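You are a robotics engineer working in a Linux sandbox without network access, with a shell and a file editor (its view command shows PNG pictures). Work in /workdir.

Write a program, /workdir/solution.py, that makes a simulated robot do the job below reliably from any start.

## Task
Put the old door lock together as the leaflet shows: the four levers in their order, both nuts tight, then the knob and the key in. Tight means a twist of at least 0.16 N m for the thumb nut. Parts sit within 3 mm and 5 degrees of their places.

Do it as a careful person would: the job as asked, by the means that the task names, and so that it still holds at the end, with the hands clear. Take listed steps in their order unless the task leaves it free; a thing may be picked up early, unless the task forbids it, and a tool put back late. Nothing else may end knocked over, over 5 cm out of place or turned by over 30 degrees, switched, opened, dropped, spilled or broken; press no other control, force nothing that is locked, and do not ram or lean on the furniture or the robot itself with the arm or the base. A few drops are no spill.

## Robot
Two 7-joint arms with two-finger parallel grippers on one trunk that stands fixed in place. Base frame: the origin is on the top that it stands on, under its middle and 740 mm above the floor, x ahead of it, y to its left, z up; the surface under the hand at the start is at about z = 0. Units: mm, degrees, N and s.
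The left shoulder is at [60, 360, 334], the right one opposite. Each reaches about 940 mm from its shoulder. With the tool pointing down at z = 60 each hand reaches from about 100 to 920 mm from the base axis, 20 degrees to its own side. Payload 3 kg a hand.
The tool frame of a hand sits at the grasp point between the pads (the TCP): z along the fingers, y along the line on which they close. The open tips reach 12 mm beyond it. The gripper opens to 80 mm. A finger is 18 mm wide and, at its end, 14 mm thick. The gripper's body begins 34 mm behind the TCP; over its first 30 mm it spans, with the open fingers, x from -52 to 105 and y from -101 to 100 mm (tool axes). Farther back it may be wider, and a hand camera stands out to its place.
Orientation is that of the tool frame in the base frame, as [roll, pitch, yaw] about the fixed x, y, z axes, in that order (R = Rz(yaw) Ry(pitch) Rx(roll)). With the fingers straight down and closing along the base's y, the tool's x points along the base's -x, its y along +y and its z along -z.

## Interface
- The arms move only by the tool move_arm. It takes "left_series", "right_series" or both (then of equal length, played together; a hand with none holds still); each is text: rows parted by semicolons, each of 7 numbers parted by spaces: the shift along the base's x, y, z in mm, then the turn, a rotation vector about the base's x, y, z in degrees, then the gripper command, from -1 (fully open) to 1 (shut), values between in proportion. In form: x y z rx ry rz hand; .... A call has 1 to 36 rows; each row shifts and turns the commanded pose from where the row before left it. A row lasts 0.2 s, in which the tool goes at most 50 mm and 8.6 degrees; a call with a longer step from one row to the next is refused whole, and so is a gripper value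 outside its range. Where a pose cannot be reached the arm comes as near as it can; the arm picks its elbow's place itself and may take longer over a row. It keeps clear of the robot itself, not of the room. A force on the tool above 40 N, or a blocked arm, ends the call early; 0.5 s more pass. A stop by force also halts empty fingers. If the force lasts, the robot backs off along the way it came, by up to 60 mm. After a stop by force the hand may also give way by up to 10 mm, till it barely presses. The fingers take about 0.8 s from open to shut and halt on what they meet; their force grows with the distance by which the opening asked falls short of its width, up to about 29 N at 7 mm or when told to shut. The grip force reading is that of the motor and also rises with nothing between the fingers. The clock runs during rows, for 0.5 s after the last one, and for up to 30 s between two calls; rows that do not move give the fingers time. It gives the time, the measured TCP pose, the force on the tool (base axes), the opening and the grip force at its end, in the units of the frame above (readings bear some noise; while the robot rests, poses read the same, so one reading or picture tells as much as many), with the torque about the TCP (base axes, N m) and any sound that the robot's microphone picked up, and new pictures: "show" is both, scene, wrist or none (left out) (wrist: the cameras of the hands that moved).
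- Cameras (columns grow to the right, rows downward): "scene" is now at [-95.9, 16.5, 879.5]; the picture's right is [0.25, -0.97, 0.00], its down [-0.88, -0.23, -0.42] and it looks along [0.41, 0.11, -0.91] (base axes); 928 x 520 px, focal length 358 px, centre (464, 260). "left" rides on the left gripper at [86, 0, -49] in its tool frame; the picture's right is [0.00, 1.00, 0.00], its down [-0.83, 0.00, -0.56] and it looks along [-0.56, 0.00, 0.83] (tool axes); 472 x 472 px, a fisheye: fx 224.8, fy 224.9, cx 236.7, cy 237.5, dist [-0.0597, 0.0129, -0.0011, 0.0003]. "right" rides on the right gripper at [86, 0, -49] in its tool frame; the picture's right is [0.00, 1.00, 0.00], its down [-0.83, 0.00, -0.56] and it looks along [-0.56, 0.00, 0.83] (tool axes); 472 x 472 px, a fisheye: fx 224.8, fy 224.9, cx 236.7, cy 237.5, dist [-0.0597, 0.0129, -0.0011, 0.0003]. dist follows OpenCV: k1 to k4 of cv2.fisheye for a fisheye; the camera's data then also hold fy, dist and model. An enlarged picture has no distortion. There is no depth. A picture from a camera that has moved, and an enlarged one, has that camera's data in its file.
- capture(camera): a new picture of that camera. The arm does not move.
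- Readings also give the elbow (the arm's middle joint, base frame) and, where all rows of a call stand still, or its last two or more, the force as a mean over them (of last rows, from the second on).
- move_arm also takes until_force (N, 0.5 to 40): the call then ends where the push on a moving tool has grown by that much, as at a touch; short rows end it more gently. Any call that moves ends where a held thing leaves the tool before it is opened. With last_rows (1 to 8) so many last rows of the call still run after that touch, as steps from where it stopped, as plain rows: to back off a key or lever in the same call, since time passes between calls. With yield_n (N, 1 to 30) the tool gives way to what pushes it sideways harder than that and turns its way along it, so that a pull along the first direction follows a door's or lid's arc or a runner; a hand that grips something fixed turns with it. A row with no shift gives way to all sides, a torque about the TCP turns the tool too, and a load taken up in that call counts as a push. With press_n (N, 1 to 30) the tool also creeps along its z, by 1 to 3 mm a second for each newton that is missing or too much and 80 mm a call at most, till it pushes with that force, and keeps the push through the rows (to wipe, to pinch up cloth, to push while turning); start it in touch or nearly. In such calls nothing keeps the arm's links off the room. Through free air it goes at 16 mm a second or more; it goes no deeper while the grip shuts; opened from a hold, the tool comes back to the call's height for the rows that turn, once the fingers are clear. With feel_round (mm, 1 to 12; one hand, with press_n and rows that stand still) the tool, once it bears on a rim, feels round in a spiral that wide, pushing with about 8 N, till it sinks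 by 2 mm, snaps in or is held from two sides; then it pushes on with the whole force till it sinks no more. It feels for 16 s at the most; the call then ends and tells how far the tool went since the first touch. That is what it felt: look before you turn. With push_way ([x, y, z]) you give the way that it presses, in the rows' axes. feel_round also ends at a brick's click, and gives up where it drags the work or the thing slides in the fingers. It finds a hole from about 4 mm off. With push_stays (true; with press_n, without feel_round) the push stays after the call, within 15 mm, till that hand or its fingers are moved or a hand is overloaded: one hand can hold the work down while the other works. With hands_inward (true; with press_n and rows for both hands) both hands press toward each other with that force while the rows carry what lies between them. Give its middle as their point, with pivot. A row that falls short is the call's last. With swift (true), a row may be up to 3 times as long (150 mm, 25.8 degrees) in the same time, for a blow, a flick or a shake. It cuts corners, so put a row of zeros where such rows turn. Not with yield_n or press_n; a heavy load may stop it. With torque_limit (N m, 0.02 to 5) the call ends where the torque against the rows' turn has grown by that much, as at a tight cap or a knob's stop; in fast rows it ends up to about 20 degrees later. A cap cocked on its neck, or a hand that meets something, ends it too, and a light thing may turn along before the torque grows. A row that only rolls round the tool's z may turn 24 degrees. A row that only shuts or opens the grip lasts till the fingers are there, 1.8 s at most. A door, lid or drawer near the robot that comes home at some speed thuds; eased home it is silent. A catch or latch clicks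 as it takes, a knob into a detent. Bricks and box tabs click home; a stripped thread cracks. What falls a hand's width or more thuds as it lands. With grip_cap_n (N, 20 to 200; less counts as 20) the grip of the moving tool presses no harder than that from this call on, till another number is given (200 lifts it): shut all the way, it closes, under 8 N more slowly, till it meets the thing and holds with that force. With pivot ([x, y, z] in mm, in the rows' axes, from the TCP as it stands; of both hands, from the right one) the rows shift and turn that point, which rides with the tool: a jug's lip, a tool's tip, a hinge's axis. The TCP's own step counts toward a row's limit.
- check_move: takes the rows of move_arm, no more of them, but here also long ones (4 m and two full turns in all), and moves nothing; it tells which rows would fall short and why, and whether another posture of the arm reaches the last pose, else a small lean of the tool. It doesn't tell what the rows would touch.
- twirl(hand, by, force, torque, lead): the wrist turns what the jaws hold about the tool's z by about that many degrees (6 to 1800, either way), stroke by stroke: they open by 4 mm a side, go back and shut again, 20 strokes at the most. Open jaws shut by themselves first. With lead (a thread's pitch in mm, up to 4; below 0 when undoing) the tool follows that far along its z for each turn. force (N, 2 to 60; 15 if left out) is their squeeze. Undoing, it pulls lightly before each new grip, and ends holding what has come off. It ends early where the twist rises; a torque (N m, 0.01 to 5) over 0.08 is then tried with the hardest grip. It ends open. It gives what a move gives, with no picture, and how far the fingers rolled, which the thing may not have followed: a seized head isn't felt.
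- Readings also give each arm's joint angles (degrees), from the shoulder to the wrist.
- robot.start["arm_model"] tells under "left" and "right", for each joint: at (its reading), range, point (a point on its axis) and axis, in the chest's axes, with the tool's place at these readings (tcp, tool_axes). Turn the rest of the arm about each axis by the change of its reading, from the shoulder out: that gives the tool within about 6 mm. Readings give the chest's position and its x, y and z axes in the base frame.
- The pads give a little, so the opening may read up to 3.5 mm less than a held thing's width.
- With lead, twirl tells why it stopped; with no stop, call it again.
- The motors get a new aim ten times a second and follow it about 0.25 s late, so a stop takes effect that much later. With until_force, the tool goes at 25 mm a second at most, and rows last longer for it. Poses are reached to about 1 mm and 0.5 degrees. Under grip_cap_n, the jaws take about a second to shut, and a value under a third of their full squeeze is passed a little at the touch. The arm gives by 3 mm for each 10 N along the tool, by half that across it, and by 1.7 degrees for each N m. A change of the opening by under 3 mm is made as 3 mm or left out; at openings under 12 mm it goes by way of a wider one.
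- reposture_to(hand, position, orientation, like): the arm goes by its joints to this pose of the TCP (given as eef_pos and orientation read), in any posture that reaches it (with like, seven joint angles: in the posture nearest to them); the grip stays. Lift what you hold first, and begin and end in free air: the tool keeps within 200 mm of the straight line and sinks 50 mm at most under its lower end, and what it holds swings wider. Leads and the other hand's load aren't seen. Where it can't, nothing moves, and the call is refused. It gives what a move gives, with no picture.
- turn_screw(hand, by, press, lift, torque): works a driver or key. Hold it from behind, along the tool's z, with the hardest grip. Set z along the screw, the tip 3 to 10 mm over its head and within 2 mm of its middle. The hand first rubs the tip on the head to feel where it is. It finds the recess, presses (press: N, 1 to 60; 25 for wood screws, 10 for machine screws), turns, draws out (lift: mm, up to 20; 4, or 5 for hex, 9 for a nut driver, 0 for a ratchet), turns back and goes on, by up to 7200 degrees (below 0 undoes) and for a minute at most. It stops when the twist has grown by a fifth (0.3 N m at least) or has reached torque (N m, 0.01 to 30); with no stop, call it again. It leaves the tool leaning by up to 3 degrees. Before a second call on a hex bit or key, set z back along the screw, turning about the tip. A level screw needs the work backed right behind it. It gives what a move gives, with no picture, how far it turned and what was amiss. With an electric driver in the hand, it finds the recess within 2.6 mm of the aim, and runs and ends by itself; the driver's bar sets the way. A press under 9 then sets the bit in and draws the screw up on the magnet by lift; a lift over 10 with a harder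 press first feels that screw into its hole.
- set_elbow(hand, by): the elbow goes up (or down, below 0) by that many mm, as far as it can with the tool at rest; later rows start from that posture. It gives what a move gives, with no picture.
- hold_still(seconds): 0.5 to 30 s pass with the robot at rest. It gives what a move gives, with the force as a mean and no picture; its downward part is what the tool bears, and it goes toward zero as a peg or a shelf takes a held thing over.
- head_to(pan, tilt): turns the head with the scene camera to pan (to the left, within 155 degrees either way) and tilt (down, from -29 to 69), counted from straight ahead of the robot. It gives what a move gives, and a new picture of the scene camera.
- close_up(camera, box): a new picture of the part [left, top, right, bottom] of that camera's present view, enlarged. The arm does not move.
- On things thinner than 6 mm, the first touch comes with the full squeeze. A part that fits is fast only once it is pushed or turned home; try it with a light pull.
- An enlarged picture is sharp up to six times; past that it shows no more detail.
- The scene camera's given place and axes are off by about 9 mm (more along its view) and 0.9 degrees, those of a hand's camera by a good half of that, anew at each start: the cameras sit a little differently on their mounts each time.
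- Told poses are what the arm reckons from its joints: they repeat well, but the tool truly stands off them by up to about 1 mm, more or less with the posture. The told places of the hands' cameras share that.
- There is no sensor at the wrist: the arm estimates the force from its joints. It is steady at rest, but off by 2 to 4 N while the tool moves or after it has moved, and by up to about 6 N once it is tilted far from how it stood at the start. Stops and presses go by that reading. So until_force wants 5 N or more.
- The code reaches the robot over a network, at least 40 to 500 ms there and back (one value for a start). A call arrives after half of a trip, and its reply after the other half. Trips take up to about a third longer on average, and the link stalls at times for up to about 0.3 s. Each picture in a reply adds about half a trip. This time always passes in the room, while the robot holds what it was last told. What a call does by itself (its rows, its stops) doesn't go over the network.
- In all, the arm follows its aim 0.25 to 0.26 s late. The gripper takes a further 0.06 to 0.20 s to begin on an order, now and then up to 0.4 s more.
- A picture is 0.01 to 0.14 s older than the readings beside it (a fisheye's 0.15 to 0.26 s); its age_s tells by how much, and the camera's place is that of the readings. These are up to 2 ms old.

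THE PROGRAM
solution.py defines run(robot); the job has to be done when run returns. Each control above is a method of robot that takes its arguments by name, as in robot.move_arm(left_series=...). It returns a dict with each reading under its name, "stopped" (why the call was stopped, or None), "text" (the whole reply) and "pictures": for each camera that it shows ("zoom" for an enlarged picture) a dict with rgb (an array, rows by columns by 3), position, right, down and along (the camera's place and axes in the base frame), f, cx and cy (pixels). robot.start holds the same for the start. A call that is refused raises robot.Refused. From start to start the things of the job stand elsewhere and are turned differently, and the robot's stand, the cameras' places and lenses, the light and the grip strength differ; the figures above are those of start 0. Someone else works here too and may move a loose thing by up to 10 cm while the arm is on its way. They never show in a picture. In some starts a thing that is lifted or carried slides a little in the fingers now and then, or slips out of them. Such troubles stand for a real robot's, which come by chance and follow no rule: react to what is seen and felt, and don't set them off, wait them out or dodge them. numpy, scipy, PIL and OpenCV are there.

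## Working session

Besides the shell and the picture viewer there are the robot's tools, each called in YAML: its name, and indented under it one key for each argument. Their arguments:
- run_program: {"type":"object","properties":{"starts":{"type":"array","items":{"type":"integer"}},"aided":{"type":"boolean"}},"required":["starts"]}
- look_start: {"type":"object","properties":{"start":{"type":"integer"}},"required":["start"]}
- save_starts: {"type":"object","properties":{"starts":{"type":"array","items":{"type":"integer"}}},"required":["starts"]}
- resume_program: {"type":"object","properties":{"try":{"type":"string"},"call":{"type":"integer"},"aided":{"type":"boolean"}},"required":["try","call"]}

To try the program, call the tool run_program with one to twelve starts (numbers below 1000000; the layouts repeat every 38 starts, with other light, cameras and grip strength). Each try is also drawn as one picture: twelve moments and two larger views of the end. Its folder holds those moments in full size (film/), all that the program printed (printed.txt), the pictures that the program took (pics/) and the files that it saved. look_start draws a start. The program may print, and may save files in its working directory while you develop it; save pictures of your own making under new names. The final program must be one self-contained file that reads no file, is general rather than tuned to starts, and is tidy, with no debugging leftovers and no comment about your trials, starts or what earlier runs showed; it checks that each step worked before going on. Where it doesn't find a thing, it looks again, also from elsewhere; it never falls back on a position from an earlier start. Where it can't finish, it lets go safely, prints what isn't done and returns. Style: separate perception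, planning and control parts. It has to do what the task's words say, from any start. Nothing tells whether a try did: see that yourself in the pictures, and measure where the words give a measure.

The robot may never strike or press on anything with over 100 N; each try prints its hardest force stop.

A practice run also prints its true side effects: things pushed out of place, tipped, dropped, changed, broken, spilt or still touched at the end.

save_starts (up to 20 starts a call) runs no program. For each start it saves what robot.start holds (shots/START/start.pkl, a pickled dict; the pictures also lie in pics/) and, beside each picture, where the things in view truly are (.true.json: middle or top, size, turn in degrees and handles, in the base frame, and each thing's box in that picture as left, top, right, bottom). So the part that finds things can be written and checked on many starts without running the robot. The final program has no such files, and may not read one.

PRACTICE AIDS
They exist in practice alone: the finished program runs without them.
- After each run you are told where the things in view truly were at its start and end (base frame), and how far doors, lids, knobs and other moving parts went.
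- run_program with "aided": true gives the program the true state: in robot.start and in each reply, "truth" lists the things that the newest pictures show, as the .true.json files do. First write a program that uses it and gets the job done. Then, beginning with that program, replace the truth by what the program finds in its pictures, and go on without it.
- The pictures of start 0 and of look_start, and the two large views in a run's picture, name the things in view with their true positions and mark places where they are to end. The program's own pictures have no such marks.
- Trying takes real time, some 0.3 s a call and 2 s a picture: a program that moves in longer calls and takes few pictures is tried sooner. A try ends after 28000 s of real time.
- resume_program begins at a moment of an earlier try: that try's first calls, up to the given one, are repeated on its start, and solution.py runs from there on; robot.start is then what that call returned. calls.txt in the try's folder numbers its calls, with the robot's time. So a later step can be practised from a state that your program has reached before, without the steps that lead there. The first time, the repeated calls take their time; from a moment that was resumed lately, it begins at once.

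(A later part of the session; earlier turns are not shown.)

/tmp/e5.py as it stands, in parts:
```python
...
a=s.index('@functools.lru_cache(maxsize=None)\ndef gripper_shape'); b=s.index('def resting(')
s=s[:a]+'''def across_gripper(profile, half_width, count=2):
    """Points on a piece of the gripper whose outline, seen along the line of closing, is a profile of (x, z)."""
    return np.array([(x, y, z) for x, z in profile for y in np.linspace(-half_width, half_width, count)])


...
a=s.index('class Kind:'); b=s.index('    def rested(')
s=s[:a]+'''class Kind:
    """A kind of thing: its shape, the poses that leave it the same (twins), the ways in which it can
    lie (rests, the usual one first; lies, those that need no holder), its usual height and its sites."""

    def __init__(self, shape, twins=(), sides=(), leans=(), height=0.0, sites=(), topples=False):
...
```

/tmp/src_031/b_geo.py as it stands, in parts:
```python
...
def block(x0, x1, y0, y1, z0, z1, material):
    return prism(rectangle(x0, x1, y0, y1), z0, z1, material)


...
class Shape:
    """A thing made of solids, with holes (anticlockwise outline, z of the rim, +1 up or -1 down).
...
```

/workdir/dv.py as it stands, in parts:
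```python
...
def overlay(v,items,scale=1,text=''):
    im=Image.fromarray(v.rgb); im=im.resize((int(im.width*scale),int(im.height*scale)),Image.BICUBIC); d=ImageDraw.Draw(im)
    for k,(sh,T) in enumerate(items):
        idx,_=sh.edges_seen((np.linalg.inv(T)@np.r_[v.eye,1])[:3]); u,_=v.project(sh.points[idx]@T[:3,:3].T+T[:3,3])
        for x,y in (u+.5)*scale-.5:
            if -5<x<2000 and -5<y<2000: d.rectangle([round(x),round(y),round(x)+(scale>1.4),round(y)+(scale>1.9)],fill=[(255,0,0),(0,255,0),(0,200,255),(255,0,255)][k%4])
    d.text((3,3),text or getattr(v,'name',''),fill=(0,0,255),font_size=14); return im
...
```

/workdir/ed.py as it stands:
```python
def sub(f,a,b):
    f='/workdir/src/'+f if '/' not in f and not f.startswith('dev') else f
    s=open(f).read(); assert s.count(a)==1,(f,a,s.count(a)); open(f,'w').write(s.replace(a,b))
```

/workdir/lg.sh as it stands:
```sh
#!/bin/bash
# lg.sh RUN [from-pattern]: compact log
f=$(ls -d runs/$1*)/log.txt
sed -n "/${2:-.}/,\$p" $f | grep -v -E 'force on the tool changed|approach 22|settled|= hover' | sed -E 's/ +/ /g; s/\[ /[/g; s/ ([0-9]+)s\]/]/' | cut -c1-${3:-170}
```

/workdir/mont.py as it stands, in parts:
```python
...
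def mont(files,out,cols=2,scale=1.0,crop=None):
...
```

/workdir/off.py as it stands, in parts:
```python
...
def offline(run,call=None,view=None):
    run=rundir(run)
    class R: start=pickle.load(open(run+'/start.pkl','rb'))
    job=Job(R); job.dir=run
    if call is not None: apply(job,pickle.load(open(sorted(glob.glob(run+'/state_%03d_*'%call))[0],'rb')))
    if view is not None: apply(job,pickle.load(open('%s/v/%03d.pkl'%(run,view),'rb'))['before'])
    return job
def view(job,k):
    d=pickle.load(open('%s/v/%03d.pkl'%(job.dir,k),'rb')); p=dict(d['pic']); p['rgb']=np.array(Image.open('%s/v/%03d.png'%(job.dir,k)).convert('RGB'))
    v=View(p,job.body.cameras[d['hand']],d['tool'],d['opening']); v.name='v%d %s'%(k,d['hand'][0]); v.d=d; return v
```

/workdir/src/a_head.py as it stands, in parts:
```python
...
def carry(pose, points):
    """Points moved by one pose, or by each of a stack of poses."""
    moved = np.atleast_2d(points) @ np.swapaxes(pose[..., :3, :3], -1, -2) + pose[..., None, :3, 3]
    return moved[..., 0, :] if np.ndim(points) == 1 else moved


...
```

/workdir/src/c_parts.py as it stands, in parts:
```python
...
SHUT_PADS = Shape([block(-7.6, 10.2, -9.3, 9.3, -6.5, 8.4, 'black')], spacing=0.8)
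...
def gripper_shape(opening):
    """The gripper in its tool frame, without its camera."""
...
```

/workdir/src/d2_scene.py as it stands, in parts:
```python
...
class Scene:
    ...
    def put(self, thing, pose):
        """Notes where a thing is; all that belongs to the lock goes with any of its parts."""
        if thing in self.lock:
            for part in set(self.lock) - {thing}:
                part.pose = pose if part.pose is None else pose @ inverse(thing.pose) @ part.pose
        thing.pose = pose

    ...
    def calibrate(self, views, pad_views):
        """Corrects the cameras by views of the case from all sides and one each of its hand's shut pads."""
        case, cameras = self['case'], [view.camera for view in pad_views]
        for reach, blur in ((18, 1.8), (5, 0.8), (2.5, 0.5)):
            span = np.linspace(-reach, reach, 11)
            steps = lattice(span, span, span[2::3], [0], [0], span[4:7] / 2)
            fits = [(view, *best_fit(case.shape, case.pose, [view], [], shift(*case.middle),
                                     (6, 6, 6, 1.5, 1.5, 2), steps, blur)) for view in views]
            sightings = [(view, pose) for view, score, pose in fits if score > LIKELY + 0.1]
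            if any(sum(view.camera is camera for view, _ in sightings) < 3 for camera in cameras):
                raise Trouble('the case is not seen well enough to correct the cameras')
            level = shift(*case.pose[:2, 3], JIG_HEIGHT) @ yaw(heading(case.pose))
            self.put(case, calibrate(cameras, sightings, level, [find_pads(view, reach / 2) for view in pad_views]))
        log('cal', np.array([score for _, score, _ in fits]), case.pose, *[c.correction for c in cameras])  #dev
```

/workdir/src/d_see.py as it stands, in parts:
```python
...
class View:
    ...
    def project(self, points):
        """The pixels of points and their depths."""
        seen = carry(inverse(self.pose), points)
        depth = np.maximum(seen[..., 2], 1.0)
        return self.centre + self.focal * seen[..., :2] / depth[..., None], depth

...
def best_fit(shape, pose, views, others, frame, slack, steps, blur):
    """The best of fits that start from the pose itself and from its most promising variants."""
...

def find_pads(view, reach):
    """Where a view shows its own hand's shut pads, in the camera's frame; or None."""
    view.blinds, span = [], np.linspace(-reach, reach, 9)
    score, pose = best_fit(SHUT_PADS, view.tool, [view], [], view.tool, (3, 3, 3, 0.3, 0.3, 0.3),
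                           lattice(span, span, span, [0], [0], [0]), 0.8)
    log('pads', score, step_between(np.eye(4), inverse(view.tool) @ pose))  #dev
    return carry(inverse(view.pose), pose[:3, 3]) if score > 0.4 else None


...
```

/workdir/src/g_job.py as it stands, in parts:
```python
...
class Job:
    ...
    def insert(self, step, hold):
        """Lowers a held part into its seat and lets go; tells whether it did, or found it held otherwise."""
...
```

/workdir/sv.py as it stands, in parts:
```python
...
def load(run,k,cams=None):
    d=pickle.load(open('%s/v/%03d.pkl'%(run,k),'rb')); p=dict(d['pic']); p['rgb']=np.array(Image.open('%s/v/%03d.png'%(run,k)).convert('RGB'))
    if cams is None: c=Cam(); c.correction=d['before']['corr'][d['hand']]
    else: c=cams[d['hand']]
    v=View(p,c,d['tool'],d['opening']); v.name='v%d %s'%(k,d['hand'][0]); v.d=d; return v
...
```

```bash
cd /workdir; for s in 1 29 36; do echo "--- $s"; ./lg.sh 037_start$s "===== key" 150 | grep -v -E 'track cover|approach|gap|stopped' | head -22; done; for s in 22 29; do echo "--- $s";  ./lg.sh 037_start$s "===== knob" 150 | sed -n '1,/===== key/p' | grep -E 'plan|then|aim|press|felt|TROUBLE|sits' | head -30; done
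```

```text
--- 1
[542 v187] ===== key
[542 v187] sits? key [37.81 -348.25 -10.89 0.46 -0.04 -18.99]
[542 v187] plan key seat left <1.0 0.0 66.4 | 180.0 -15.0 180.0> 1.26 2.61 [65. 33.81 -7.35 110.7 -10.86 46.46 -41.7 ] [24.39 1.21 1.05 163.09 -32.46 
[545 v188] track key 0.73 [0.38 2.47 1.28 -0.02 -0.3 -0.01]
[547 v189] track key 0.75 [-0.31 -0.78 -0.45 -0.42 -0.03 0.21]
[556 v189] then seat <1.0 0.0 66.4 | -180.0 -15.0 -180.0> <354.8 228.3 15.5 | -0.0 0.2 -89.5>
[564 v193] track key 0.63 [-0.42 -0.32 0.15 -0.18 0.36 0.46]
[564 v193] track key 0.54 [-0.71 0.74 -7.72 8.3 -0.47 -0.36]
[564 v193] track key 0.63 [-0.42 -0.32 0.15 -0.18 0.36 0.46]
[570 v197] track key 0.78 [-0.31 -0.06 0.22 -0.53 -0.72 -0.33]
[570 v197] aim [1.48 -1.32 -30.36 0.72 0.79 0.48] grip <1.0 0.9 66.0 | -179.6 -15.7 179.8>
[575 v197] press [0.82 0.12 1.16 -0.31 -0.12 0. ] [-1.3, 1.4, 1.1]
[584 v200] track key 0.87 [1.08 -0.6 0.24 0.09 0.09 -0.48]
[584 v200] sits? key [1.08 -0.6 0.24 0.09 0.09 -0.48]
[586 v200] ===== end
--- 29
[698 v207] ===== key
[698 v207] sits? key [173.45 -330.41 -8.53 -0.35 0.49 -2.08]
[698 v207] plan key seat right <0.0 0.0 70.5 | 180.0 0.0 0.0> 0.54 0.56 [1.77 16.02 -0.3 142.95 -0.73 21.32 -85.68] [49.43 12.69 -0.14 146.63 -0.39 20
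[702 v208] track key 0.68 [0.73 -0.49 0.18 -0.22 0.08 -0.25]
[704 v209] track key 0.70 [0.05 -0.25 -0.32 0.1 0.1 -0.24]
[711 v209] then seat <0.0 0.0 70.5 | 180.0 0.0 0.0> <354.7 -18.2 16.8 | 0.2 -0.0 -90.1>
[718 v213] track key 0.49 [0.17 -1.23 0.24 2.69 -0.49 -2.27]
[718 v213] track key 0.47 [0.72 -0.09 0.39 0.69 0.18 5.45]
[718 v213] track key 0.69 [1.25 0.62 0.6 -0.84 1.4 -0.77]
[724 v217] track key 0.59 [0.15 -1.66 -1.84 -3.84 -0.28 1.14]
[724 v217] track key 0.67 [0.1 -3.03 -2.96 0.78 -0.11 0.73]
[724 v217] track key 0.64 [0.19 -2.31 -1.12 0.65 -0.33 0.82]
[724 v217] aim [0.26 2.03 -27.44 -0.33 -0.09 -0.81] grip <-2.4 -2.0 72.8 | -178.7 0.1 0.0>
[726 v217] press [0.14 -0.93 19.64 0.23 0.08 0.21] [0.3, -0.2, 2.4]
[727 v217] felt [-0.36 -1.83 -0.66 0.43 -0.52 0.2 ] [0.3, 0.6, 1.6]
[734 v220] track key 0.91 [0.11 -0.04 0.04 -0.42 0.07 0.19]
[734 v220] sits? key [0.11 -0.04 0.04 -0.42 0.07 0.19]
[736 v220] ===== end
--- 36
[587 v196] ===== key
[587 v196] sits? key [109.29 -331.04 -11.77 -0.14 -0.13 25.64]
[587 v196] plan key seat right <0.0 0.0 66.5 | 180.0 0.0 180.0> 0.14 2.37 [7.47 11.26 0.38 153.76 1.36 15.26 70.47] [26.08 19.15 23.79 139.52 -17.79 2
[592 v197] track key 0.68 [-2.25 0.38 1.71 -1.4 -0.96 -0.48]
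[594 v198] track key 0.76 [-0.79 0.56 0.56 -0.64 -0.37 -0.22]
[599 v198] then seat <0.0 0.0 66.5 | -180.0 0.0 -180.0> <355.4 27.1 16.4 | -0.2 0.7 -89.6>
[609 v202] track key 0.63 [-0.32 0.31 -0.47 1.47 -0.2 -0.23]
[609 v202] track key 0.63 [-0.32 0.31 -0.47 1.47 -0.2 -0.23]
[609 v202] track key 0.63 [-0.32 0.31 -0.47 1.47 -0.2 -0.23]
[612 v204] aim [0.08 -0.77 -30.13 -0.08 0.02 -0.48] grip <-0.5 0.4 67.0 | -179.8 1.5 -179.8>
[619 v204] press [-0.28 0.97 4.73 -0.03 0.07 0.08] [-0.3, -0.2, 0.8]
[620 v204] felt [-3.58 2.27 0.93 -0.22 -0.93 -0.69] [1.5, -0.1, -0.9]
[627 v207] track key 0.87 [0.06 0.28 -0.4 -0.23 0.01 -0.25]
[627 v207] sits? key [0.06 0.28 -0.4 -0.23 0.01 -0.25]
[629 v207] ===== end
--- 22
[476 v176] sits? knob [-166.3 70.92 -20.63 1.79 -5.24 -41.39]
[476 v176] plan knob seat right <1.0 0.3 55.9 | -180.0 -15.0 -165.0> 1.08 2.23 [67.68 6.28 -0.25 163.14 -10.45 22.14 15.74] [33.08 7.66 2.35 153.71 12
[492 v179] then seat <0.6 0.2 53.8 | 180.0 -15.6 -130.3> <347.8 -141.0 21.2 | 1.8 0.3 -1.2>
[495 v181] then seat <2.1 0.8 53.4 | 177.6 -14.6 -88.6> <347.8 -141.0 21.2 | 1.8 0.3 -1.2>
[498 v183] then seat <2.5 -0.4 53.6 | 177.7 -14.6 -111.4> <347.8 -141.0 21.2 | 1.8 0.3 -1.2>
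[501 v185] then seat <2.4 1.0 52.9 | 177.7 -14.6 -71.1> <347.8 -141.0 21.2 | 1.8 0.3 -1.2>
[504 v187] TROUBLE there is no place for the knob
[517 v191] sits? knob [-175.81 180.04 -20.91 -1.48 -0.08 25.15]
[517 v191] plan knob seat right <0.7 0.7 55.9 | -180.0 -15.0 -135.0> 1.02 1.96 [73.76 17.56 0.51 142.24 1.42 35.18 2.5 ] [37.98 7.72 -0.35 153.6 -1.82
[527 v194] then seat <2.3 0.7 55.0 | 179.7 -14.8 -87.8> <346.6 -139.5 20.9 | 1.4 -0.2 0.3>
[530 v196] then seat <2.0 2.0 55.5 | 179.8 -14.7 -46.9> <346.6 -139.5 20.9 | 0.2 1.4 -89.6>
[533 v198] then seat <-1.0 2.7 56.1 | 179.8 -14.7 -26.0> <346.6 -139.5 20.9 | 0.2 1.4 -89.6>
[536 v200] then seat <-1.0 2.0 55.6 | 179.7 -14.6 3.5> <346.6 -139.5 20.9 | 0.2 1.4 -89.6>
[539 v202] TROUBLE there is no place for the knob
[552 v206] sits? knob [-176.31 180.58 -21.36 -1.23 0.59 -6.38]
[552 v206] plan knob seat right <0.0 0.0 56.0 | 180.0 0.0 -90.0> 1.23 2.04 [74.53 14.77 -0.01 152.23 -0. 13. 80.62] [37.52 5. 0.29 163.25 3.54 10.58 3
[563 v209] then seat <0.6 -0.1 54.7 | 179.1 0.2 -111.7> <347.3 -139.6 21.4 | -0.5 -1.3 90.3>
[571 v213] aim [-0.61 -0.82 -23.49 0.42 -0.44 -1.07] grip <1.3 -2.4 54.1 | 178.5 -0.1 -112.2>
[577 v213] press [0.21 0.12 2.49 -0. 0.38 -0.23] [1.9, 0.8, 1.6]
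[578 v213] felt [2.01 -0.18 1.99 0.18 0.3 0.56] [-0.4, 4.7, 4.7]
[581 v215] aim [-1.9 1.57 -20.59 0.1 -0.98 -1. ] grip <1.4 -1.8 54.1 | 178.8 -0.3 -113.0>
[587 v215] press [0.8 0.33 1.99 0.09 -0.08 -0.2 ] [1.2, 1.1, 2.1]
[588 v215] felt [2.4 -0.47 1.59 0.23 -0.25 -0.3 ] [1.0, 5.1, 6.6]
[591 v217] aim [-1.78 1.5 -21.37 0.41 -0.32 -0.68] grip <1.5 -1.4 53.7 | 179.6 -0.5 -113.3>
[593 v217] press [0.38 -0.2 15.57 0.13 0.29 -0.12] [1.7, 3.9, -1.5]
[594 v217] felt [-1.12 -1. 1.77 0.32 -0.24 0.69] [7.1, 3.9, 6.3]
[597 v219] aim [4.04 2.26 -20.82 1.99 2.98 0.27] grip <1.7 -1.0 52.9 | 179.8 3.1 -113.8>
[604 v219] press [0.36 -0.86 2.42 -0.08 -0.12 -0.29] [1.4, 1.4, 0.9]
[605 v219] felt [2.86 0.94 1.62 -1.48 0.88 -0.39] [-2.2, 4.1, 6.0]
[608 v221] aim [-2.56 -0.03 -20.46 1.57 -1.49 -1.29] grip <1.4 -1.2 53.1 | -179.9 2.8 -114.6>
--- 29
[572 v177] sits? knob [68.3 -379.64 -19.86 -0.36 -0.34 -34.88]
[572 v177] plan knob seat right <0.0 0.0 56.0 | -180.0 0.0 -180.0> 0.95 1.21 [-17. 10.61 0.22 160.04 0.88 8.8 -74.38] [42.97 8.57 0.3 156.62 1.36 14.3
[585 v180] then seat <-0.6 0.7 56.4 | -180.0 -0.1 -179.5> <349.0 -88.5 21.8 | 0.6 -0.1 1.6>
[592 v184] aim [1.32 -0.4 -24.04 0.19 0.28 -0.23] grip <0.9 1.0 56.2 | -179.2 0.0 178.1>
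[594 v184] press [-0.62 -0. 2.04 -0.19 -0.28 0.23] [0.2, 0.4, 2.3]
[595 v184] felt [-0.22 -3.2 1.94 1.31 -0.6 1.14] [0.5, 3.2, 0.4]
[598 v186] aim [0.36 3.02 -24.48 -0.98 -1.27 -0.04] grip <0.7 0.9 55.9 | -179.4 2.0 179.1>
[605 v186] press [-0.16 0.28 2.08 -0.22 -0.23 0.01] [-1.0, 0.1, 1.4]
[606 v186] felt [0.94 -2.72 2.48 0.98 -0.53 0.76] [-0.7, 2.1, 0.8]
[609 v188] aim [-0.51 2.67 -23.53 -0.89 -2.15 -1.12] grip <0.9 0.8 55.7 | -179.5 4.7 178.0>
[616 v188] press [-0.29 -0.07 2.03 -0.21 -0.05 0.05] [-0.8, 0.3, 1.8]
[617 v188] felt [-1.29 -2.37 1.83 1.08 -0.25 0.85] [0.3, 2.3, 0.4]
[620 v190] aim [2.3 1.97 -23.62 -0.67 0.75 0.69] grip <1.3 0.5 55.6 | -180.0 4.0 179.4>
[627 v190] press [0.2 0.33 1.52 -0.33 -0.16 -0.06] [0.5, 0.3, 1.4]
[628 v190] felt [2.6 1.43 1.62 0.07 -0.16 0.27] [-2.1, 4.4, 5.5]
[631 v192] aim [-2.04 0.71 -21.56 0.44 -3.08 -0.92] grip <2.1 0.9 54.9 | 179.7 7.0 177.8>
[638 v192] press [-0.46 -0.31 1.56 0.23 -0.33 0.2 ] [-0.5, 0.8, 1.4]
[639 v192] felt [1.84 -0.91 1.76 0.43 -0.24 -1.78] [-1.3, 5.9, 5.4]
[640 v192] TROUBLE the knob does not go in
[658 v196] sits? knob [39.05 -169.48 -19.88 0.13 1.39 40.79]
[658 v196] plan knob seat right <0.0 0.0 56.0 | -180.0 0.0 -165.0> 0.92 1.28 [16.48 8.22 0.72 163.35 5.14 10.18 -45.26] [42.16 8.6 0.55 156.77 2.53 13
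[669 v199] then seat <-0.4 1.2 53.6 | -178.1 0.2 -162.2> <352.2 -91.3 21.6 | -1.0 0.1 -178.4>
[676 v203] aim [1.36 0.95 -23.3 -0.36 1.1 -1.09] grip <-0.5 3.9 53.1 | -177.9 0.2 -162.0>
[683 v203] press [0.34 0.05 1.8 0.06 0.17 -0.21] [0.6, -0.2, 1.2]
[684 v203] felt [-3.26 3.45 1.8 -0.87 -0.22 -0.21] [0.4, -1.3, 2.4]
[687 v205] aim [1.83 -1.87 -23.46 0.65 0.34 -1.26] grip <-0.1 4.0 53.5 | -178.0 0.3 -162.2>
[694 v205] press [0.07 -0.83 1.16 0.16 0.11 -0.03] [1.1, -0.2, 1.7]
[698 v207] sits? knob [0.21 -0.27 0.73 -0.45 0.17 0.23]
```

```bash
cd /workdir; for r in 037_start36 037_start2 025_start19 023_start19; do echo "--- $r"; grep -E '\] (plan|then|aim|SLIP)' runs/$r/log.txt | sed -E 's/^\[([0-9]+) v[0-9]+ [0-9]+s\]/\1/; s/aim \[.*\] grip/aim/; s/> .*$/>/' | tr '\n' ' ' | sed 's/ \([0-9]* plan\)/\n\1/g' | cut -c1-260; echo; done
```

```text
--- 037_start36
127 plan dead bolt seat left <2.0 0.0 16.5 | 180.0 0.0 0.0> 138 then seat <2.5 -1.1 15.8 | 179.9 0.3 -1.7> 146 aim <2.2 -0.9 15.8 | -179.9 0.7 -1.6>
154 plan brass lever seat left <12.4 0.0 12.1 | 180.0 -30.0 180.0> 166 then seat <12.5 0.8 10.1 | 179.9 -29.1 179.8> 173 aim <13.0 1.4 10.2 | -179.2 -32.3 -180.0>
183 plan steel lever seat right <3.0 0.0 10.3 | 180.0 0.0 0.0> 197 then table <2.7 -1.6 9.2 | -179.8 -0.6 -1.4>
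213 plan steel lever seat right <3.0 0.0 12.7 | 180.0 0.0 0.0> 228 then seat <3.7 -0.4 11.9 | -179.7 -0.3 -0.3> 229 SLIP the steel lever slipped out of the fingers stopped (right hand): the held thing left the tool; the commanded pose is now the measured one
239 plan steel lever seat left <3.0 0.0 12.7 | 180.0 0.0 180.0> 258 then seat <3.6 0.8 11.5 | -180.0 0.3 179.4> 264 aim <3.4 1.3 11.3 | -179.8 0.1 179.9>
276 plan copper lever seat left <3.5 0.0 14.1 | 180.0 -30.0 180.0> 287 then seat <3.3 0.7 14.0 | 179.4 -30.1 -179.3> 293 aim <3.3 0.9 13.3 | -179.5 -29.9 -179.7>
308 plan black lever seat right <0.0 0.0 12.7 | 180.0 0.0 -90.0> 322 then seat <-0.1 -1.6 12.2 | -180.0 -0.5 -89.5> 328 aim <-1.4 -0.6 11.5 | -179.4 -0.1 -90.4>
339 plan follower seat left <0.0 0.0 17.5 | 180.0 0.0 -90.0> 356 then seat <-0.9 0.4 17.5 | -179.9 0.1 -88.9> 362 aim <-1.1 0.4 17.3 | -180.0 -0.1 -88.8>
369 plan latch seat right <18.0 0.0 13.3 | 180.0 0.0 180.0> 382 then table <18.2 1.6 14.0 | 178.5 -0.9 179.7>
394 plan latch seat right <6.0 0.0 13.3 | 180.0 0.0 180.0> 403 SLIP the latch slipped out of the fingers stopped in row 4 (right hand): the held thing left the tool; the commanded pose is now the measured one
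409 plan latch seat right <6.0 0.0 13.3 | 180.0 0.0 180.0> 421 then seat <5.5 0.9 12.7 | 179.6 0.2 179.8> 429 aim <7.1 0.7 12.6 | 179.8 0.0 179.9>
453 plan cover seat left <1.8 0.0 19.8 | 180.0 15.0 0.0> 471 then seat <1.3 -0.4 20.2 | 179.9 14.9 -0.2> 481 aim <1.5 -0.5 20.4 | -179.7 14.8 -0.3>
492 plan first nut seat left <0.0 0.0 17.2 | 180.0 0.0 60.0> 503 then seat <0.6 -0.6 17.0 | 179.8 -0.6 60.3> 509 aim <0.6 -0.6 16.8 | 179.6 -0.4 59.6>
518 plan second nut seat left <0.0 0.0 17.2 | -180.0 0.0 120.0> 532 then seat <0.6 0.8 16.0 | -179.3 0.4 122.6> 539 aim <0.1 1.5 16.5 | -179.3 -0.0 122.9>
552 plan knob seat left <0.0 0.0 56.0 | 180.0 0.0 45.0> 563 then seat <1.0 -1.2 54.6 | -178.2 -0.2 5.3> 569 aim <-0.2 -1.2 54.0 | -178.4 -0.2 7.4> 576 aim <-0.2 -1.2 53.9 | -178.2 2.2 2.1>
587 plan key seat right <0.0 0.0 66.5 | 180.0 0.0 180.0> 599 then seat <0.0 0.0 66.5 | -180.0 0.0 -180.0> 612 aim <-0.5 0.4 67.0 | -179.8 1.5 -179.8> 

--- 037_start2
142 plan dead bolt seat left <2.0 0.0 16.5 | 180.0 0.0 180.0> 155 then seat <1.8 1.0 15.6 | -179.9 -0.2 -179.4> 163 aim <1.4 1.1 15.4 | 179.8 0.0 -179.1>
171 plan brass lever seat left <12.4 0.0 12.1 | 180.0 -30.0 180.0> 182 then seat <12.3 0.7 12.8 | 179.7 -31.2 179.2> 188 aim <12.1 1.1 11.7 | 179.7 -29.5 179.7>
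200 plan steel lever seat right <3.0 0.0 12.7 | 180.0 0.0 0.0>
215 plan steel lever seat right <3.0 0.0 12.7 | 180.0 0.0 0.0>
241 plan steel lever seat right <3.0 0.0 12.7 | 180.0 0.0 180.0> 257 then seat <3.0 0.0 12.7 | 180.0 0.0 180.0> 266 aim <3.0 0.0 12.7 | 180.0 0.0 180.0>
273 plan latch table left <-51.0 0.0 17.2 | 180.0 -30.9 0.0>
288 plan latch table left <-54.3 -0.0 14.2 | 180.0 -36.8 0.0> 297 then table <-53.9 -0.8 15.7 | 179.2 -36.0 0.5>
310 plan copper lever seat left <3.5 0.0 14.1 | 180.0 -30.0 180.0> 323 then seat <3.9 0.6 12.6 | 179.7 -29.4 -179.8> 329 aim <3.6 0.9 11.7 | -179.9 -28.8 -179.5>
336 plan black lever seat left <3.5 0.0 14.1 | 180.0 -30.0 180.0> 347 then seat <3.9 0.6 12.7 | 179.6 -29.7 -179.9> 353 aim <3.5 1.0 12.9 | 179.9 -29.6 -180.0>
364 plan follower seat right <0.0 0.0 17.5 | 180.0 0.0 -90.0> 383 then seat <0.0 0.0 17.5 | 180.0 0.0 -90.0> 389 aim <0.0 0.0 17.5 | 180.0 0.0 -90.0>
408 plan latch seat left <6.0 0.0 13.3 | 180.0 0.0 180.0> 419 then seat <5.4 0.7 13.0 | -179.5 -0.1 -180.0> 426 aim <5.8 0.7 12.6 | -179.0 0.2 -180.0>
445 plan cover seat left <0.0 -11.4 18.8 | 180.0 -0.4 -90.0> 455 then seat <-0.3 -11.6 18.6 | -179.9 -0.3 -90.1> 464 aim <-1.1 -11.4 18.8 | -179.8 -0.2 -90.2>
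475 plan first nut seat left <0.0 0.0 17.2 | 180.0 0.0 0.0> 486 then seat <-0.3 -0.4 16.1 | 179.7 0.2 0.6> 493 aim <-0.2 -0.7 16.2 | 179.6 0.1 0.5>
510 plan second nut seat right <0.0 0.0 17.2 | 180.0 0.0 30.0>
532 plan second nut seat right <0.0 0.0 17.2 | 180.0 0.0 90.0>
539 plan second nut seat right <0.0 0.0 17.2 | 180.0 0.0 90.0>
547 plan second nut seat right <0.0 0.0 17.2 | 180.0 0.0 90.0>
555 plan second nut seat right <0.0 0.0 17.2 | 180.0 0.0 90.0>
563 plan second nut seat right <0.0 0.0 17.2 | 180.0 0.0 90.0>
571 plan second nut seat right <0.0 0.0 17.2 | 180.0 0.0 90.0>
579 plan second nut seat right <0.0 0.0 17.2 | 180.0 0.0 90.0>
587 plan second nut seat right <0.0 0.0 17.2 | 180.0 0.0 90.0>
595 plan second nut seat right <0.0 0.0 17.2 | 180.0 0.0 90.0> 

--- 025_start19

--- 023_start19
```

```bash
cd /workdir; for s in 0 2 36; do grep -E '\] (pads|cal) ' runs/037_start$s/log.txt | tail -3 | cut -c1-260; done; cat dv.py | head -60; grep -n -E '\] then' runs/037_start36/log.txt | cut -c1-60 | head -12
```

```text
[65 v32 131s] pads 0.58 [-0.18  0.09  0.43 -0.07  0.3   0.02]
[65 v32 131s] pads 0.52 [-1.1   0.19 -1.09  0.09  0.36 -0.04]
[65 v32 131s] cal [0.88 0.73 0.72 0.77 0.86 0.88 0.72 0.87 0.73 0.85] <349.0 98.8 12.1 | -0.0 -0.0 -90.1> <-0.3 4.0 -0.2 | 0.4 0.1 0.4> <-4.9 -1.4 -4.1 | 0.2 0.4 -0.2>
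[69 v32 141s] pads 0.57 [ 0.14 -0.06  0.41 -0.04  0.36 -0.01]
[69 v32 141s] pads 0.47 [-0.93  0.12 -0.02  0.    0.3  -0.01]
[69 v32 141s] cal [0.92 0.89 0.76 0.71 0.87 0.91 0.84 0.69 0.69 0.85] <349.4 50.1 12.1 | 0.0 -0.0 -89.8> <-1.1 0.4 -12.4 | 0.4 0.7 -0.2> <-3.2 3.0 -1.8 | 0.4 1.5 0.2>
[66 v32 143s] pads 0.55 [ 0.28  0.42  0.03 -0.07  0.31  0.01]
[66 v32 143s] pads 0.57 [-0.7  -1.25  0.54  0.03  0.29 -0.07]
[66 v32 143s] cal [0.88 0.79 0.68 0.65 0.84 0.88 0.83 0.73 0.76 0.86] <350.6 0.1 12.0 | 0.0 0.1 -89.7> <4.7 -0.0 1.6 | -0.3 0.5 -0.4> <0.9 -0.3 -0.9 | 0.5 0.3 -0.3>
# development helpers over the real sources
import os,pickle,re,time,sys,json,glob
import numpy as np
from PIL import Image,ImageDraw
from mont import mont
np.set_printoptions(suppress=True,linewidth=200,precision=2)
ORDER=['a_head.py','b_geo.py','c_parts.py','d_see.py','d2_scene.py','e_plan.py','f_ctl.py','g_job.py']
def source(*names): return '\n\n'.join(open('/workdir/src/'+n).read().rstrip('\n')+'\n' for n in (names or ORDER) if os.path.exists('/workdir/src/'+n))
def overlay(v,items,scale=1,text=''):
    im=Image.fromarray(v.rgb); im=im.resize((int(im.width*scale),int(im.height*scale)),Image.BICUBIC); d=ImageDraw.Draw(im)
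    for k,(sh,T) in enumerate(items):
        idx,_=sh.edges_seen((np.linalg.inv(T)@np.r_[v.eye,1])[:3]); u,_=v.project(sh.points[idx]@T[:3,:3].T+T[:3,3])
        for x,y in (u+.5)*scale-.5:
            if -5<x<2000 and -5<y<2000: d.rectangle([round(x),round(y),round(x)+(scale>1.4),round(y)+(scale>1.9)],fill=[(255,0,0),(0,255,0),(0,200,255),(255,0,255)][k%4])
    d.text((3,3),text or getattr(v,'name',''),fill=(0,0,255),font_size=14); return im
NAMES={'lock case':'case','dead bolt':'dead bolt','latch bolt':'latch','brass follower':'follower','lock cover':'cover','thumb nut':'nut','white door knob':'knob','iron door key':'key','lock parts board':'board','knob block':'key block','leaflet':'leaflet',**{m+' lock lever':m+' lever' for m in('brass','steel','copper','black')}}
def truth_of(s):
    T={}
    for c in ['scene','right','left']:
        for t in json.load(open(f'/workdir/shots/{s%38}/pics/000_{c}.true.json'))['things']:
            if t['name'] in NAMES: T[(NAMES[t['name']],tuple(t['centre']))]=t
    return [(n,t) for (n,c),t in T.items()]
59:[138 v59 489s] then seat <2.5 -1.1 15.8 | 179.9 0.3 -1.7>
81:[166 v68 537s] then seat <12.5 0.8 10.1 | 179.9 -29.1 179
103:[197 v77 591s] then table <2.7 -1.6 9.2 | -179.8 -0.6 -1
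125:[228 v86 642s] then seat <3.7 -0.4 11.9 | -179.7 -0.3 -0
141:[258 v93 683s] then seat <3.6 0.8 11.5 | -180.0 0.3 179.
166:[287 v102 736s] then seat <3.3 0.7 14.0 | 179.4 -30.1 -1
195:[322 v113 794s] then seat <-0.1 -1.6 12.2 | -180.0 -0.5 
222:[356 v122 883s] then seat <-0.9 0.4 17.5 | -179.9 0.1 -8
251:[382 v131 953s] then table <18.2 1.6 14.0 | 178.5 -0.9 1
278:[421 v142 1011s] then seat <5.5 0.9 12.7 | 179.6 0.2 179
312:[471 v160 1098s] then seat <1.3 -0.4 20.2 | 179.9 14.9 -
338:[503 v170 1151s] then seat <0.6 -0.6 17.0 | 179.8 -0.6 6
```

```bash
cd /workdir; cat > /tmp/p1.py <<'EOF'
import sys; sys.path.insert(0,'/workdir')
from off import *
ims=[]
for run,ks in (('037_start36',(30,31,169,130)),('037_start2',(30,31))):
    job=offline(run,view=ks[-1]+5)
    for k in ks:
        v=view(job,k); 
        items=[(SHUT_PADS,v.tool)] if k<40 else [(gripper_shape(round(v.d['opening'])),v.tool)]
        if k>40:
            st=pickle.load(open('%s/v/%03d.after'%(job.dir,k),'rb')); n=st['loads'][v.d['hand']][0]; items.append((job.scene[n].shape,st['poses'][n]))
        ims.append(overlay(v,items,1))
mont(ims,'/tmp/a.png',3,1)
EOF
python3 /tmp/p1.py
```

```text
(no output)
```

View /tmp/a.png

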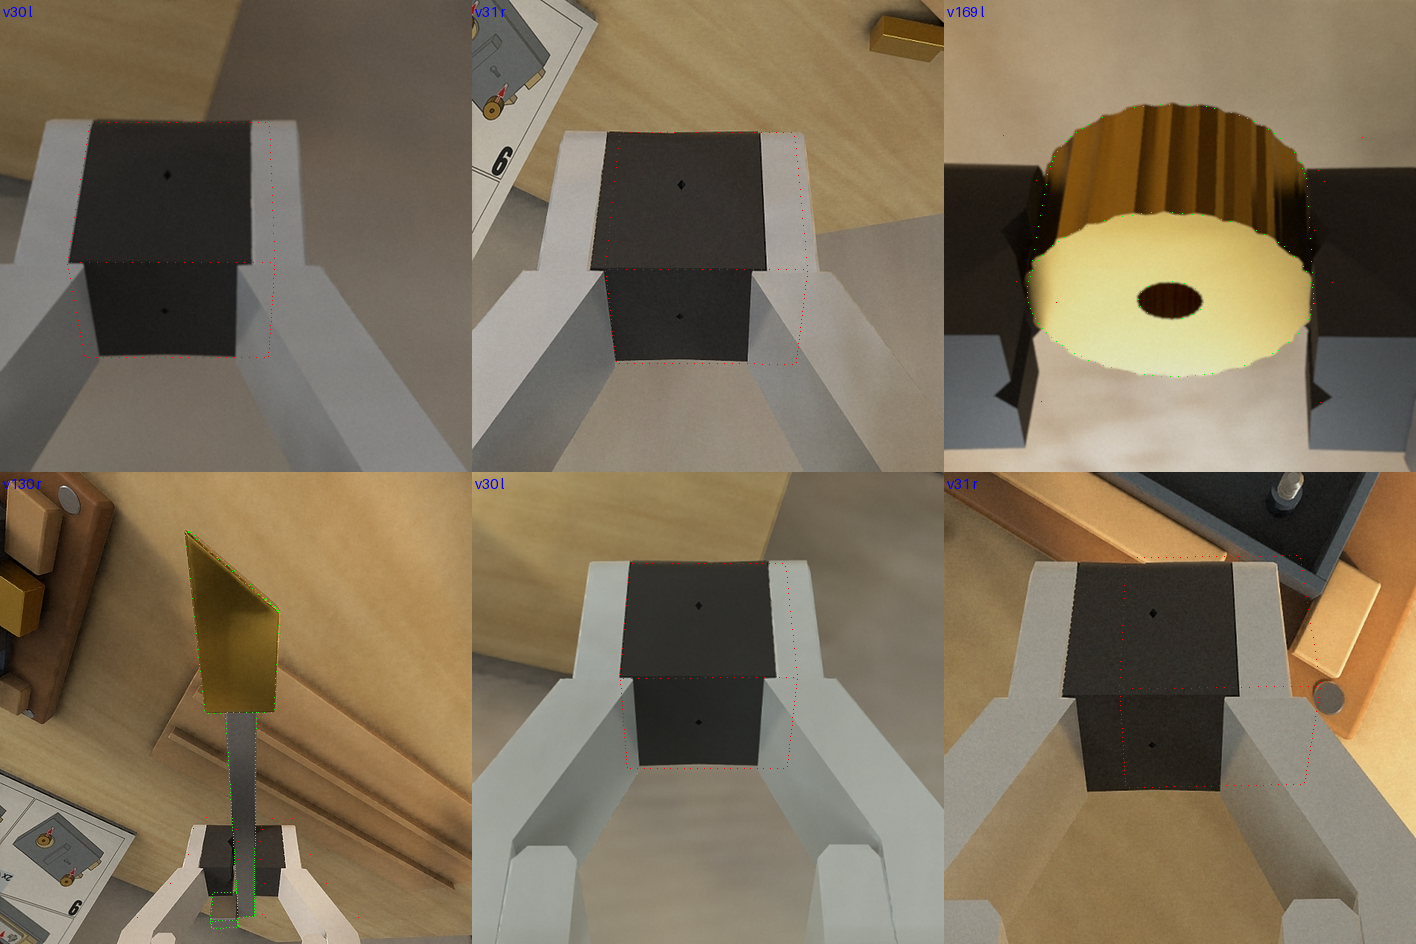

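```bash
cd /workdir; cat > /tmp/p2.py <<'EOF'
import sys; sys.path.insert(0,'/workdir')
from off import *
for run in sorted(glob.glob('runs/037*')):
    job=offline(run,view=36)
    for k in (30,31):
        v=view(job,k)
        g=v.lab[...,0]; out=[]
        # profile along tool y on the camera-facing side of pad
        for x,z in ((10.2,-4),(10.2,1),(10.2,6),(6,-6.5),(0,-6.5),(-5,-6.5)):
            ys=np.arange(-20,20,0.02)
            u=v.project(carry(v.tool,np.c_[np.full(len(ys),x),ys,np.full(len(ys),z)]))[0].astype(np.float32)
            p=cv2.remap(g,u[None,:,0],u[None,:,1],cv2.INTER_LINEAR)[0]
            d=np.gradient(cv2.GaussianBlur(p[None],(0,0),4)[0])
            a,b=ys[d.argmin()],ys[d.argmax()]
            out.append('%.1f±%.2f'%((a+b)/2,(b-a)/2))
        print(run[-7:],k,v.d['opening'],out)
EOF
python3 /tmp/p2.py; grep -n "SHUT_PADS" /tmp/src_031/*.py | head -3
```

```text
_start0 30 0.0 ['-1.0±8.24', '-0.9±8.26', '-0.9±8.27', '-0.9±6.89', '-0.9±6.89', '-0.9±6.87']
_start0 31 0.0 ['12.8±-6.11', '-1.4±8.09', '-1.5±8.12', '12.5±-6.56', '-1.2±7.08', '-1.2±7.07']
_start1 30 0.0 ['-1.6±8.19', '-1.5±8.19', '-1.5±8.21', '-1.6±6.89', '-1.6±6.89', '-1.6±6.89']
_start1 31 0.0 ['13.3±-6.33', '-17.4±0.69', '-1.3±8.21', '12.6±-7.05', '5.1±13.14', '-1.3±6.81']
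_start2 30 0.0 ['-1.1±8.24', '-1.1±8.25', '-1.1±8.28', '-1.1±6.88', '-1.1±6.87', '-1.1±6.87']
_start2 31 0.0 ['10.3±-8.50', '4.3±-2.39', '-6.2±8.17', '9.6±-9.21', '10.1±-9.66', '-6.4±6.93']
start22 30 0.0 ['-14.5±-4.60', '-1.7±8.17', '-1.6±8.20', '-13.8±-5.32', '-1.7±6.84', '-1.7±6.83']
start22 31 0.0 ['-2.3±-17.00', '1.7±8.31', '1.7±8.29', '-12.9±-6.57', '1.7±7.02', '1.7±7.02']
start29 30 0.0 ['-1.2±8.22', '-1.2±8.22', '-1.2±8.23', '-1.2±6.89', '-1.2±6.89', '-1.1±6.88']
start29 31 0.0 ['13.4±-6.52', '-1.2±8.08', '-1.1±8.06', '-1.3±6.84', '-1.3±6.84', '-1.2±6.84']
start36 30 0.0 ['-12.5±-3.34', '-13.1±-3.91', '-13.6±-4.47', '-11.9±-4.02', '-12.3±-4.46', '-12.6±-4.84']
start36 31 0.0 ['-2.6±8.11', '-2.5±8.13', '-2.5±8.14', '-3.5±7.71', '-2.6±6.80', '-2.6±6.81']
/tmp/src_031/c_parts.py:19:SHUT_PADS = Shape([block(-7.6, 10.2, -9.3, 9.3, -6.5, 8.4, 'black')], spacing=0.8)
/tmp/src_031/d_see.py:459:    score, pose = best_fit(SHUT_PADS, view.tool, [view], [], view.tool, (3, 3, 3, 0.3, 0.3, 0.3),
/tmp/src_031/g_job.py:50:        view = self.body.look(hand, carry(self.body.tool(hand), SHUT_PADS.corners), 12)
```

```bash
cd /workdir; cat > /tmp/e2.py <<'EOF'
from ed import sub
sub('c_parts.py', """SHUT_PADS = Shape([block(-7.6, 10.2, -9.3, 9.3, -6.5, 8.4, 'black')], spacing=0.8)""",
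"""SHUT_PADS = Shape([block(-7.6, 9.8, -6.9, 6.9, -6.5, 8.4, 'black'), block(9.8, 10.2, -8.2, 8.2, -6.5, 8.4, 'black')],
                  spacing=0.8)""")
sub('d_see.py', """def find_pads(view, reach):""", """def find_pads(view):""")
sub('d_see.py', """np.linspace(-reach, reach, 9)
    score, pose = best_fit(SHUT_PADS""", """np.linspace(-5, 5, 11)
    score, pose = best_fit(SHUT_PADS""")
sub('d_see.py', """if score > 0.4 else None""", """if score > 0.55 else None""")
sub('d2_scene.py', """            self.put(case, calibrate(cameras, sightings, level, [find_pads(view, reach / 2) for view in pad_views]))""",
"""            pads = [find_pads(view) if reach < 10 else None for view in pad_views]
            self.put(case, calibrate(cameras, sightings, level, pads))""")
EOF
PYTHONPATH=. python3 /tmp/e2.py
cat > /tmp/p3.py <<'EOF'
import sys; sys.path.insert(0,'/workdir')
from off import *
for run in sys.argv[1:]:
    job=offline(run,view=31); print(run)
    job.scene.calibrate([view(job,k) for k in range(20,30)],[view(job,30),view(job,31)])
EOF
export OPENBLAS_NUM_THREADS=1; python3 /tmp/p3.py 037_start0 037_start2 037_start1 > /tmp/o1 & python3 /tmp/p3.py 037_start22 037_start29 037_start36 > /tmp/o2; wait; cat /tmp/o1 /tmp/o2 | sed -E 's/ +/ /g' | cut -c1-220
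```

```text
037_start0
pads 0.98 [ 0.39 0.04 0.8 0.05 0.28 -0.08]
pads 0.95 [-0.62 -0.34 -0.32 0.09 0.21 0. ]
pads 0.98 [ 0.14 0.07 0.3 -0. 0.36 -0.02]
pads 0.91 [-1.13 -0.21 -1.08 0.14 0.4 -0.03]
cal [0.87 0.73 0.72 0.78 0.86 0.85 0.72 0.87 0.73 0.85] <349.0 98.9 12.1 | -0.0 -0.0 -90.0> <0.8 4.0 -0.2 | 0.4 -0.1 0.3> <-3.6 -1.3 -4.1 | 0.2 0.2 -0.4>
037_start2
pads 0.98 [ 1.78 -0.62 -0.7 -0.09 0.29 -0.05]
pads 0.86 [ 0.06 -1.35 0.19 0. 0.24 0.14]
pads 0.98 [ 0.2 -0.07 0.37 0.02 0.38 -0.12]
pads 0.86 [-0.77 -2.6 -0.18 -0.06 0.39 0.1 ]
cal [0.91 0.89 0.77 0.73 0.87 0.91 0.87 0.69 0.72 0.85] <349.3 50.4 12.1 | -0.0 -0.0 -89.9> <0.3 0.5 -12.2 | 0.4 0.4 -0.2> <1.6 3.1 -1.7 | 0.4 0.7 -0.1>
037_start1
pads 0.95 [-0.09 -0.28 -0.04 0.05 0.47 0. ]
pads 0.88 [ 1.11 0.11 -0.04 0.25 0.3 -0.11]
pads 0.96 [-0.19 -0.48 0.03 -0.09 0.38 0.08]
pads 0.88 [ 0.36 -0.11 0.34 0.14 0.34 -0.05]
cal [0.89 0.84 0.8 0.72 0.83 0.92 0.86 0.73 0.82 0.93] <350.0 199.8 12.1 | 0.1 0.0 -90.0> <3.2 -3.1 -8.9 | 0.2 -0.1 0.3> <-1.6 -6.6 -2.2 | 0.4 0.3 0.5>
037_start22
pads 0.92 [-1.11 -0.96 -1.73 -0.13 0.82 -0.07]
pads 0.93 [ 2.06 -1.96 -5.47 -0.14 0.69 -0.14]
pads 0.98 [-0.08 -0.55 0.2 -0.18 0.38 0.06]
pads 0.97 [ 0.97 0.66 -0.65 -0.02 0.48 -0.09]
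cal [0.9 0.84 0.75 0.84 0.75 0.91 0.87 0.81 0.87 0.73] <349.2 -100.0 12.0 | 0.0 0.0 -90.0> <1.9 1.0 7.9 | -0.1 0.4 -0.3> <-0.2 0.9 7.9 | 0.3 -0.6 -0.0>
037_start29
pads 0.98 [ 2.05 0.16 -2.39 -0.04 0.34 0.01]
pads 0.94 [0.23 1.46 0.47 0.05 0.44 0.04]
pads 0.98 [ 0.16 -0.12 0.08 -0.03 0.31 -0.03]
pads 0.98 [-1.05 -0.07 0.34 -0.07 0.55 0.06]
cal [0.92 0.82 0.86 0.71 0.73 0.93 0.84 0.73 0.75 0.9 ] <349.8 -49.6 12.2 | -0.0 0.0 -89.9> <3.9 0.8 -4.9 | -0.3 0.2 -0.2> <-0.2 -1.2 2.9 | 0.2 0.4 0.4>
037_start36
pads 0.95 [-0.08 0.39 0.43 -0.14 0.36 0.11]
pads 1.00 [-1.16 -1.02 1.31 -0.02 0.35 0.06]
pads 0.95 [ 0.18 0.17 0.16 -0.16 0.35 0.08]
pads 0.96 [-0.53 -1.47 0.94 -0.03 0.28 0.05]
cal [0.88 0.8 0.67 0.66 0.84 0.88 0.85 0.72 0.75 0.86] <350.7 0.2 12.0 | 0.0 0.0 -89.9> <6.2 -0.1 1.7 | -0.3 0.3 -0.3> <2.4 -0.1 -0.9 | 0.5 -0.0 -0.2>
```

```bash
cd /workdir; cat > /tmp/p3.py <<'EOF'
import sys; sys.path.insert(0,'/workdir')
import off
from off import *
_ls=least_squares
def ls(f,x,**k):
    r=_ls(f,x,**k); print('ls',r.status,r.nfev,round(r.cost,1)); 
    if len(r.fun)>80: print(r.fun[:60].reshape(-1,6), r.fun[60:66])
    return r
off.least_squares=ls
for run in sys.argv[1:]:
    job=offline(run,view=31); print(run)
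    job.scene.calibrate([view(job,k) for k in range(20,30)],[view(job,30),view(job,31)])
EOF
export OPENBLAS_NUM_THREADS=1; python3 /tmp/p3.py 037_start2 > /tmp/o1 & python3 /tmp/p3.py 037_start36 > /tmp/o2; wait; cat /tmp/o1 /tmp/o2 | sed -E 's/ +/ /g' | cut -c1-220
```

```text
037_start2
ls 2 14 62.5
pads 0.98 [ 1.78 -0.62 -0.7 -0.09 0.29 -0.05]
pads 0.86 [ 0.06 -1.35 0.19 0. 0.24 0.14]
ls 2 40 15.9
[[ 0.54 -0.07 1.08 -0.19 0.55 0.5 ]
 [ 0.5 -0.71 -0.51 -0.03 0.64 -0.25]
 [ 1.19 -1.21 0.55 0.19 -0.39 -0.55]
 [-0.02 -1.41 0.22 -0.07 -0.01 -0.3 ]
 [ 0.65 -1.19 -0.57 0.08 -0.81 0.75]
 [ 0.11 0.11 0.29 0.31 1.15 -0.78]
 [ 0.01 1.41 0.04 -0.5 0.88 -0.07]
 [-1.19 1.24 0.64 -0.44 -0.07 0.99]
 [-1.03 0.41 -0.58 0.5 -0.32 0.28]
 [-1.61 2.15 -0.3 -0.22 -0.85 -0.34]] [-0.5 -0.07 0.69 0.59 0.38 0.38]
pads 0.98 [ 0.2 -0.07 0.37 0.02 0.38 -0.12]
pads 0.86 [-0.77 -2.6 -0.18 -0.06 0.39 0.1 ]
ls 2 36 14.7
[[ 0.48 -0.2 1.13 -0.27 0.62 0.53]
 [ 0.57 -0.72 -0.56 -0.22 0.56 -0.19]
 [ 1.16 -1.34 0.47 0.03 -0.42 -0.46]
 [ 0.01 -1.45 0.04 0.05 0.01 -0.23]
 [ 0.62 -0.72 -0.31 -0.33 -0.61 0.56]
 [ 0.13 0.11 0.43 0.62 0.82 -0.77]
 [-0.09 1.21 -0.05 -0.26 0.94 -0.12]
 [-1.02 1.16 0.79 -0.27 -0.27 0.63]
 [-0.97 0.5 -0.55 0.38 -0.1 0.35]
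 [-1.57 2.05 -0.37 -0.19 -0.82 -0.27]] [-0.64 -0.07 0.7 0.54 0.34 0.46]
cal [0.91 0.89 0.77 0.73 0.87 0.91 0.87 0.69 0.72 0.85] <349.3 50.4 12.1 | -0.0 -0.0 -89.9> <0.3 0.5 -12.2 | 0.4 0.4 -0.2> <1.6 3.1 -1.7 | 0.4 0.7 -0.1>
037_start36
ls 2 12 21.8
pads 0.95 [-0.08 0.39 0.43 -0.14 0.36 0.11]
pads 1.00 [-1.16 -1.02 1.31 -0.02 0.35 0.06]
ls 2 13 16.9
[[-0.6 -0.4 0.57 -0.7 -0.09 0.1 ]
 [-1.06 -0.21 0.53 0.54 -0.22 0.29]
 [-1.68 -0.72 -0.59 -0.18 0.29 0.23]
 [-0.51 -0.76 0.07 0.65 -0.27 -0.87]
 [-0.03 0.09 -0.05 0.15 -0.27 0.54]
 [ 2.32 0.46 0.72 1.33 -0.13 -0.92]
 [ 0.78 0.62 -1.76 0.81 1.66 0.08]
 [ 1.02 1.19 -0.37 -0.96 0.02 0.31]
 [ 0.36 0.78 -0.08 -0.14 -0.59 0.93]
 [-0.01 -0.84 1.03 -1.37 -0.44 -1.34]] [-0.42 0.05 0.04 -1.62 0.1 1.27]
pads 0.95 [ 0.18 0.17 0.16 -0.16 0.35 0.08]
pads 0.96 [-0.53 -1.47 0.94 -0.03 0.28 0.05]
ls 2 16 15.2
[[-0.78 -0.47 0.75 -0.68 -0.04 0.04]
 [-1.11 -0.35 0.65 0.49 -0.28 0.28]
 [-1.77 -1.08 -0.42 -0.32 0.24 0.29]
 [-0.46 -0.43 -0.43 0.39 -0.73 -1.12]
 [-0.21 0.08 0.06 0.15 -0.27 0.58]
 [ 2.26 0.29 1.11 0.92 0.29 -1.06]
 [ 0.61 0.35 -1.49 0.4 1.21 -0.22]
 [ 1.27 1.38 0.21 -0.72 -0.49 0.02]
 [ 0.01 0.65 0.33 0.04 -0.19 0.77]
 [ 0.78 -0.16 -0.66 0.17 -0.54 -0.03]] [-0.37 0.04 -0.06 -2.33 0.17 0.56]
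cal [0.88 0.8 0.67 0.66 0.84 0.88 0.85 0.72 0.75 0.86] <350.7 0.2 12.0 | 0.0 0.0 -89.9> <6.2 -0.1 1.7 | -0.3 0.3 -0.3> <2.4 -0.1 -0.9 | 0.5 -0.0 -0.2>
```

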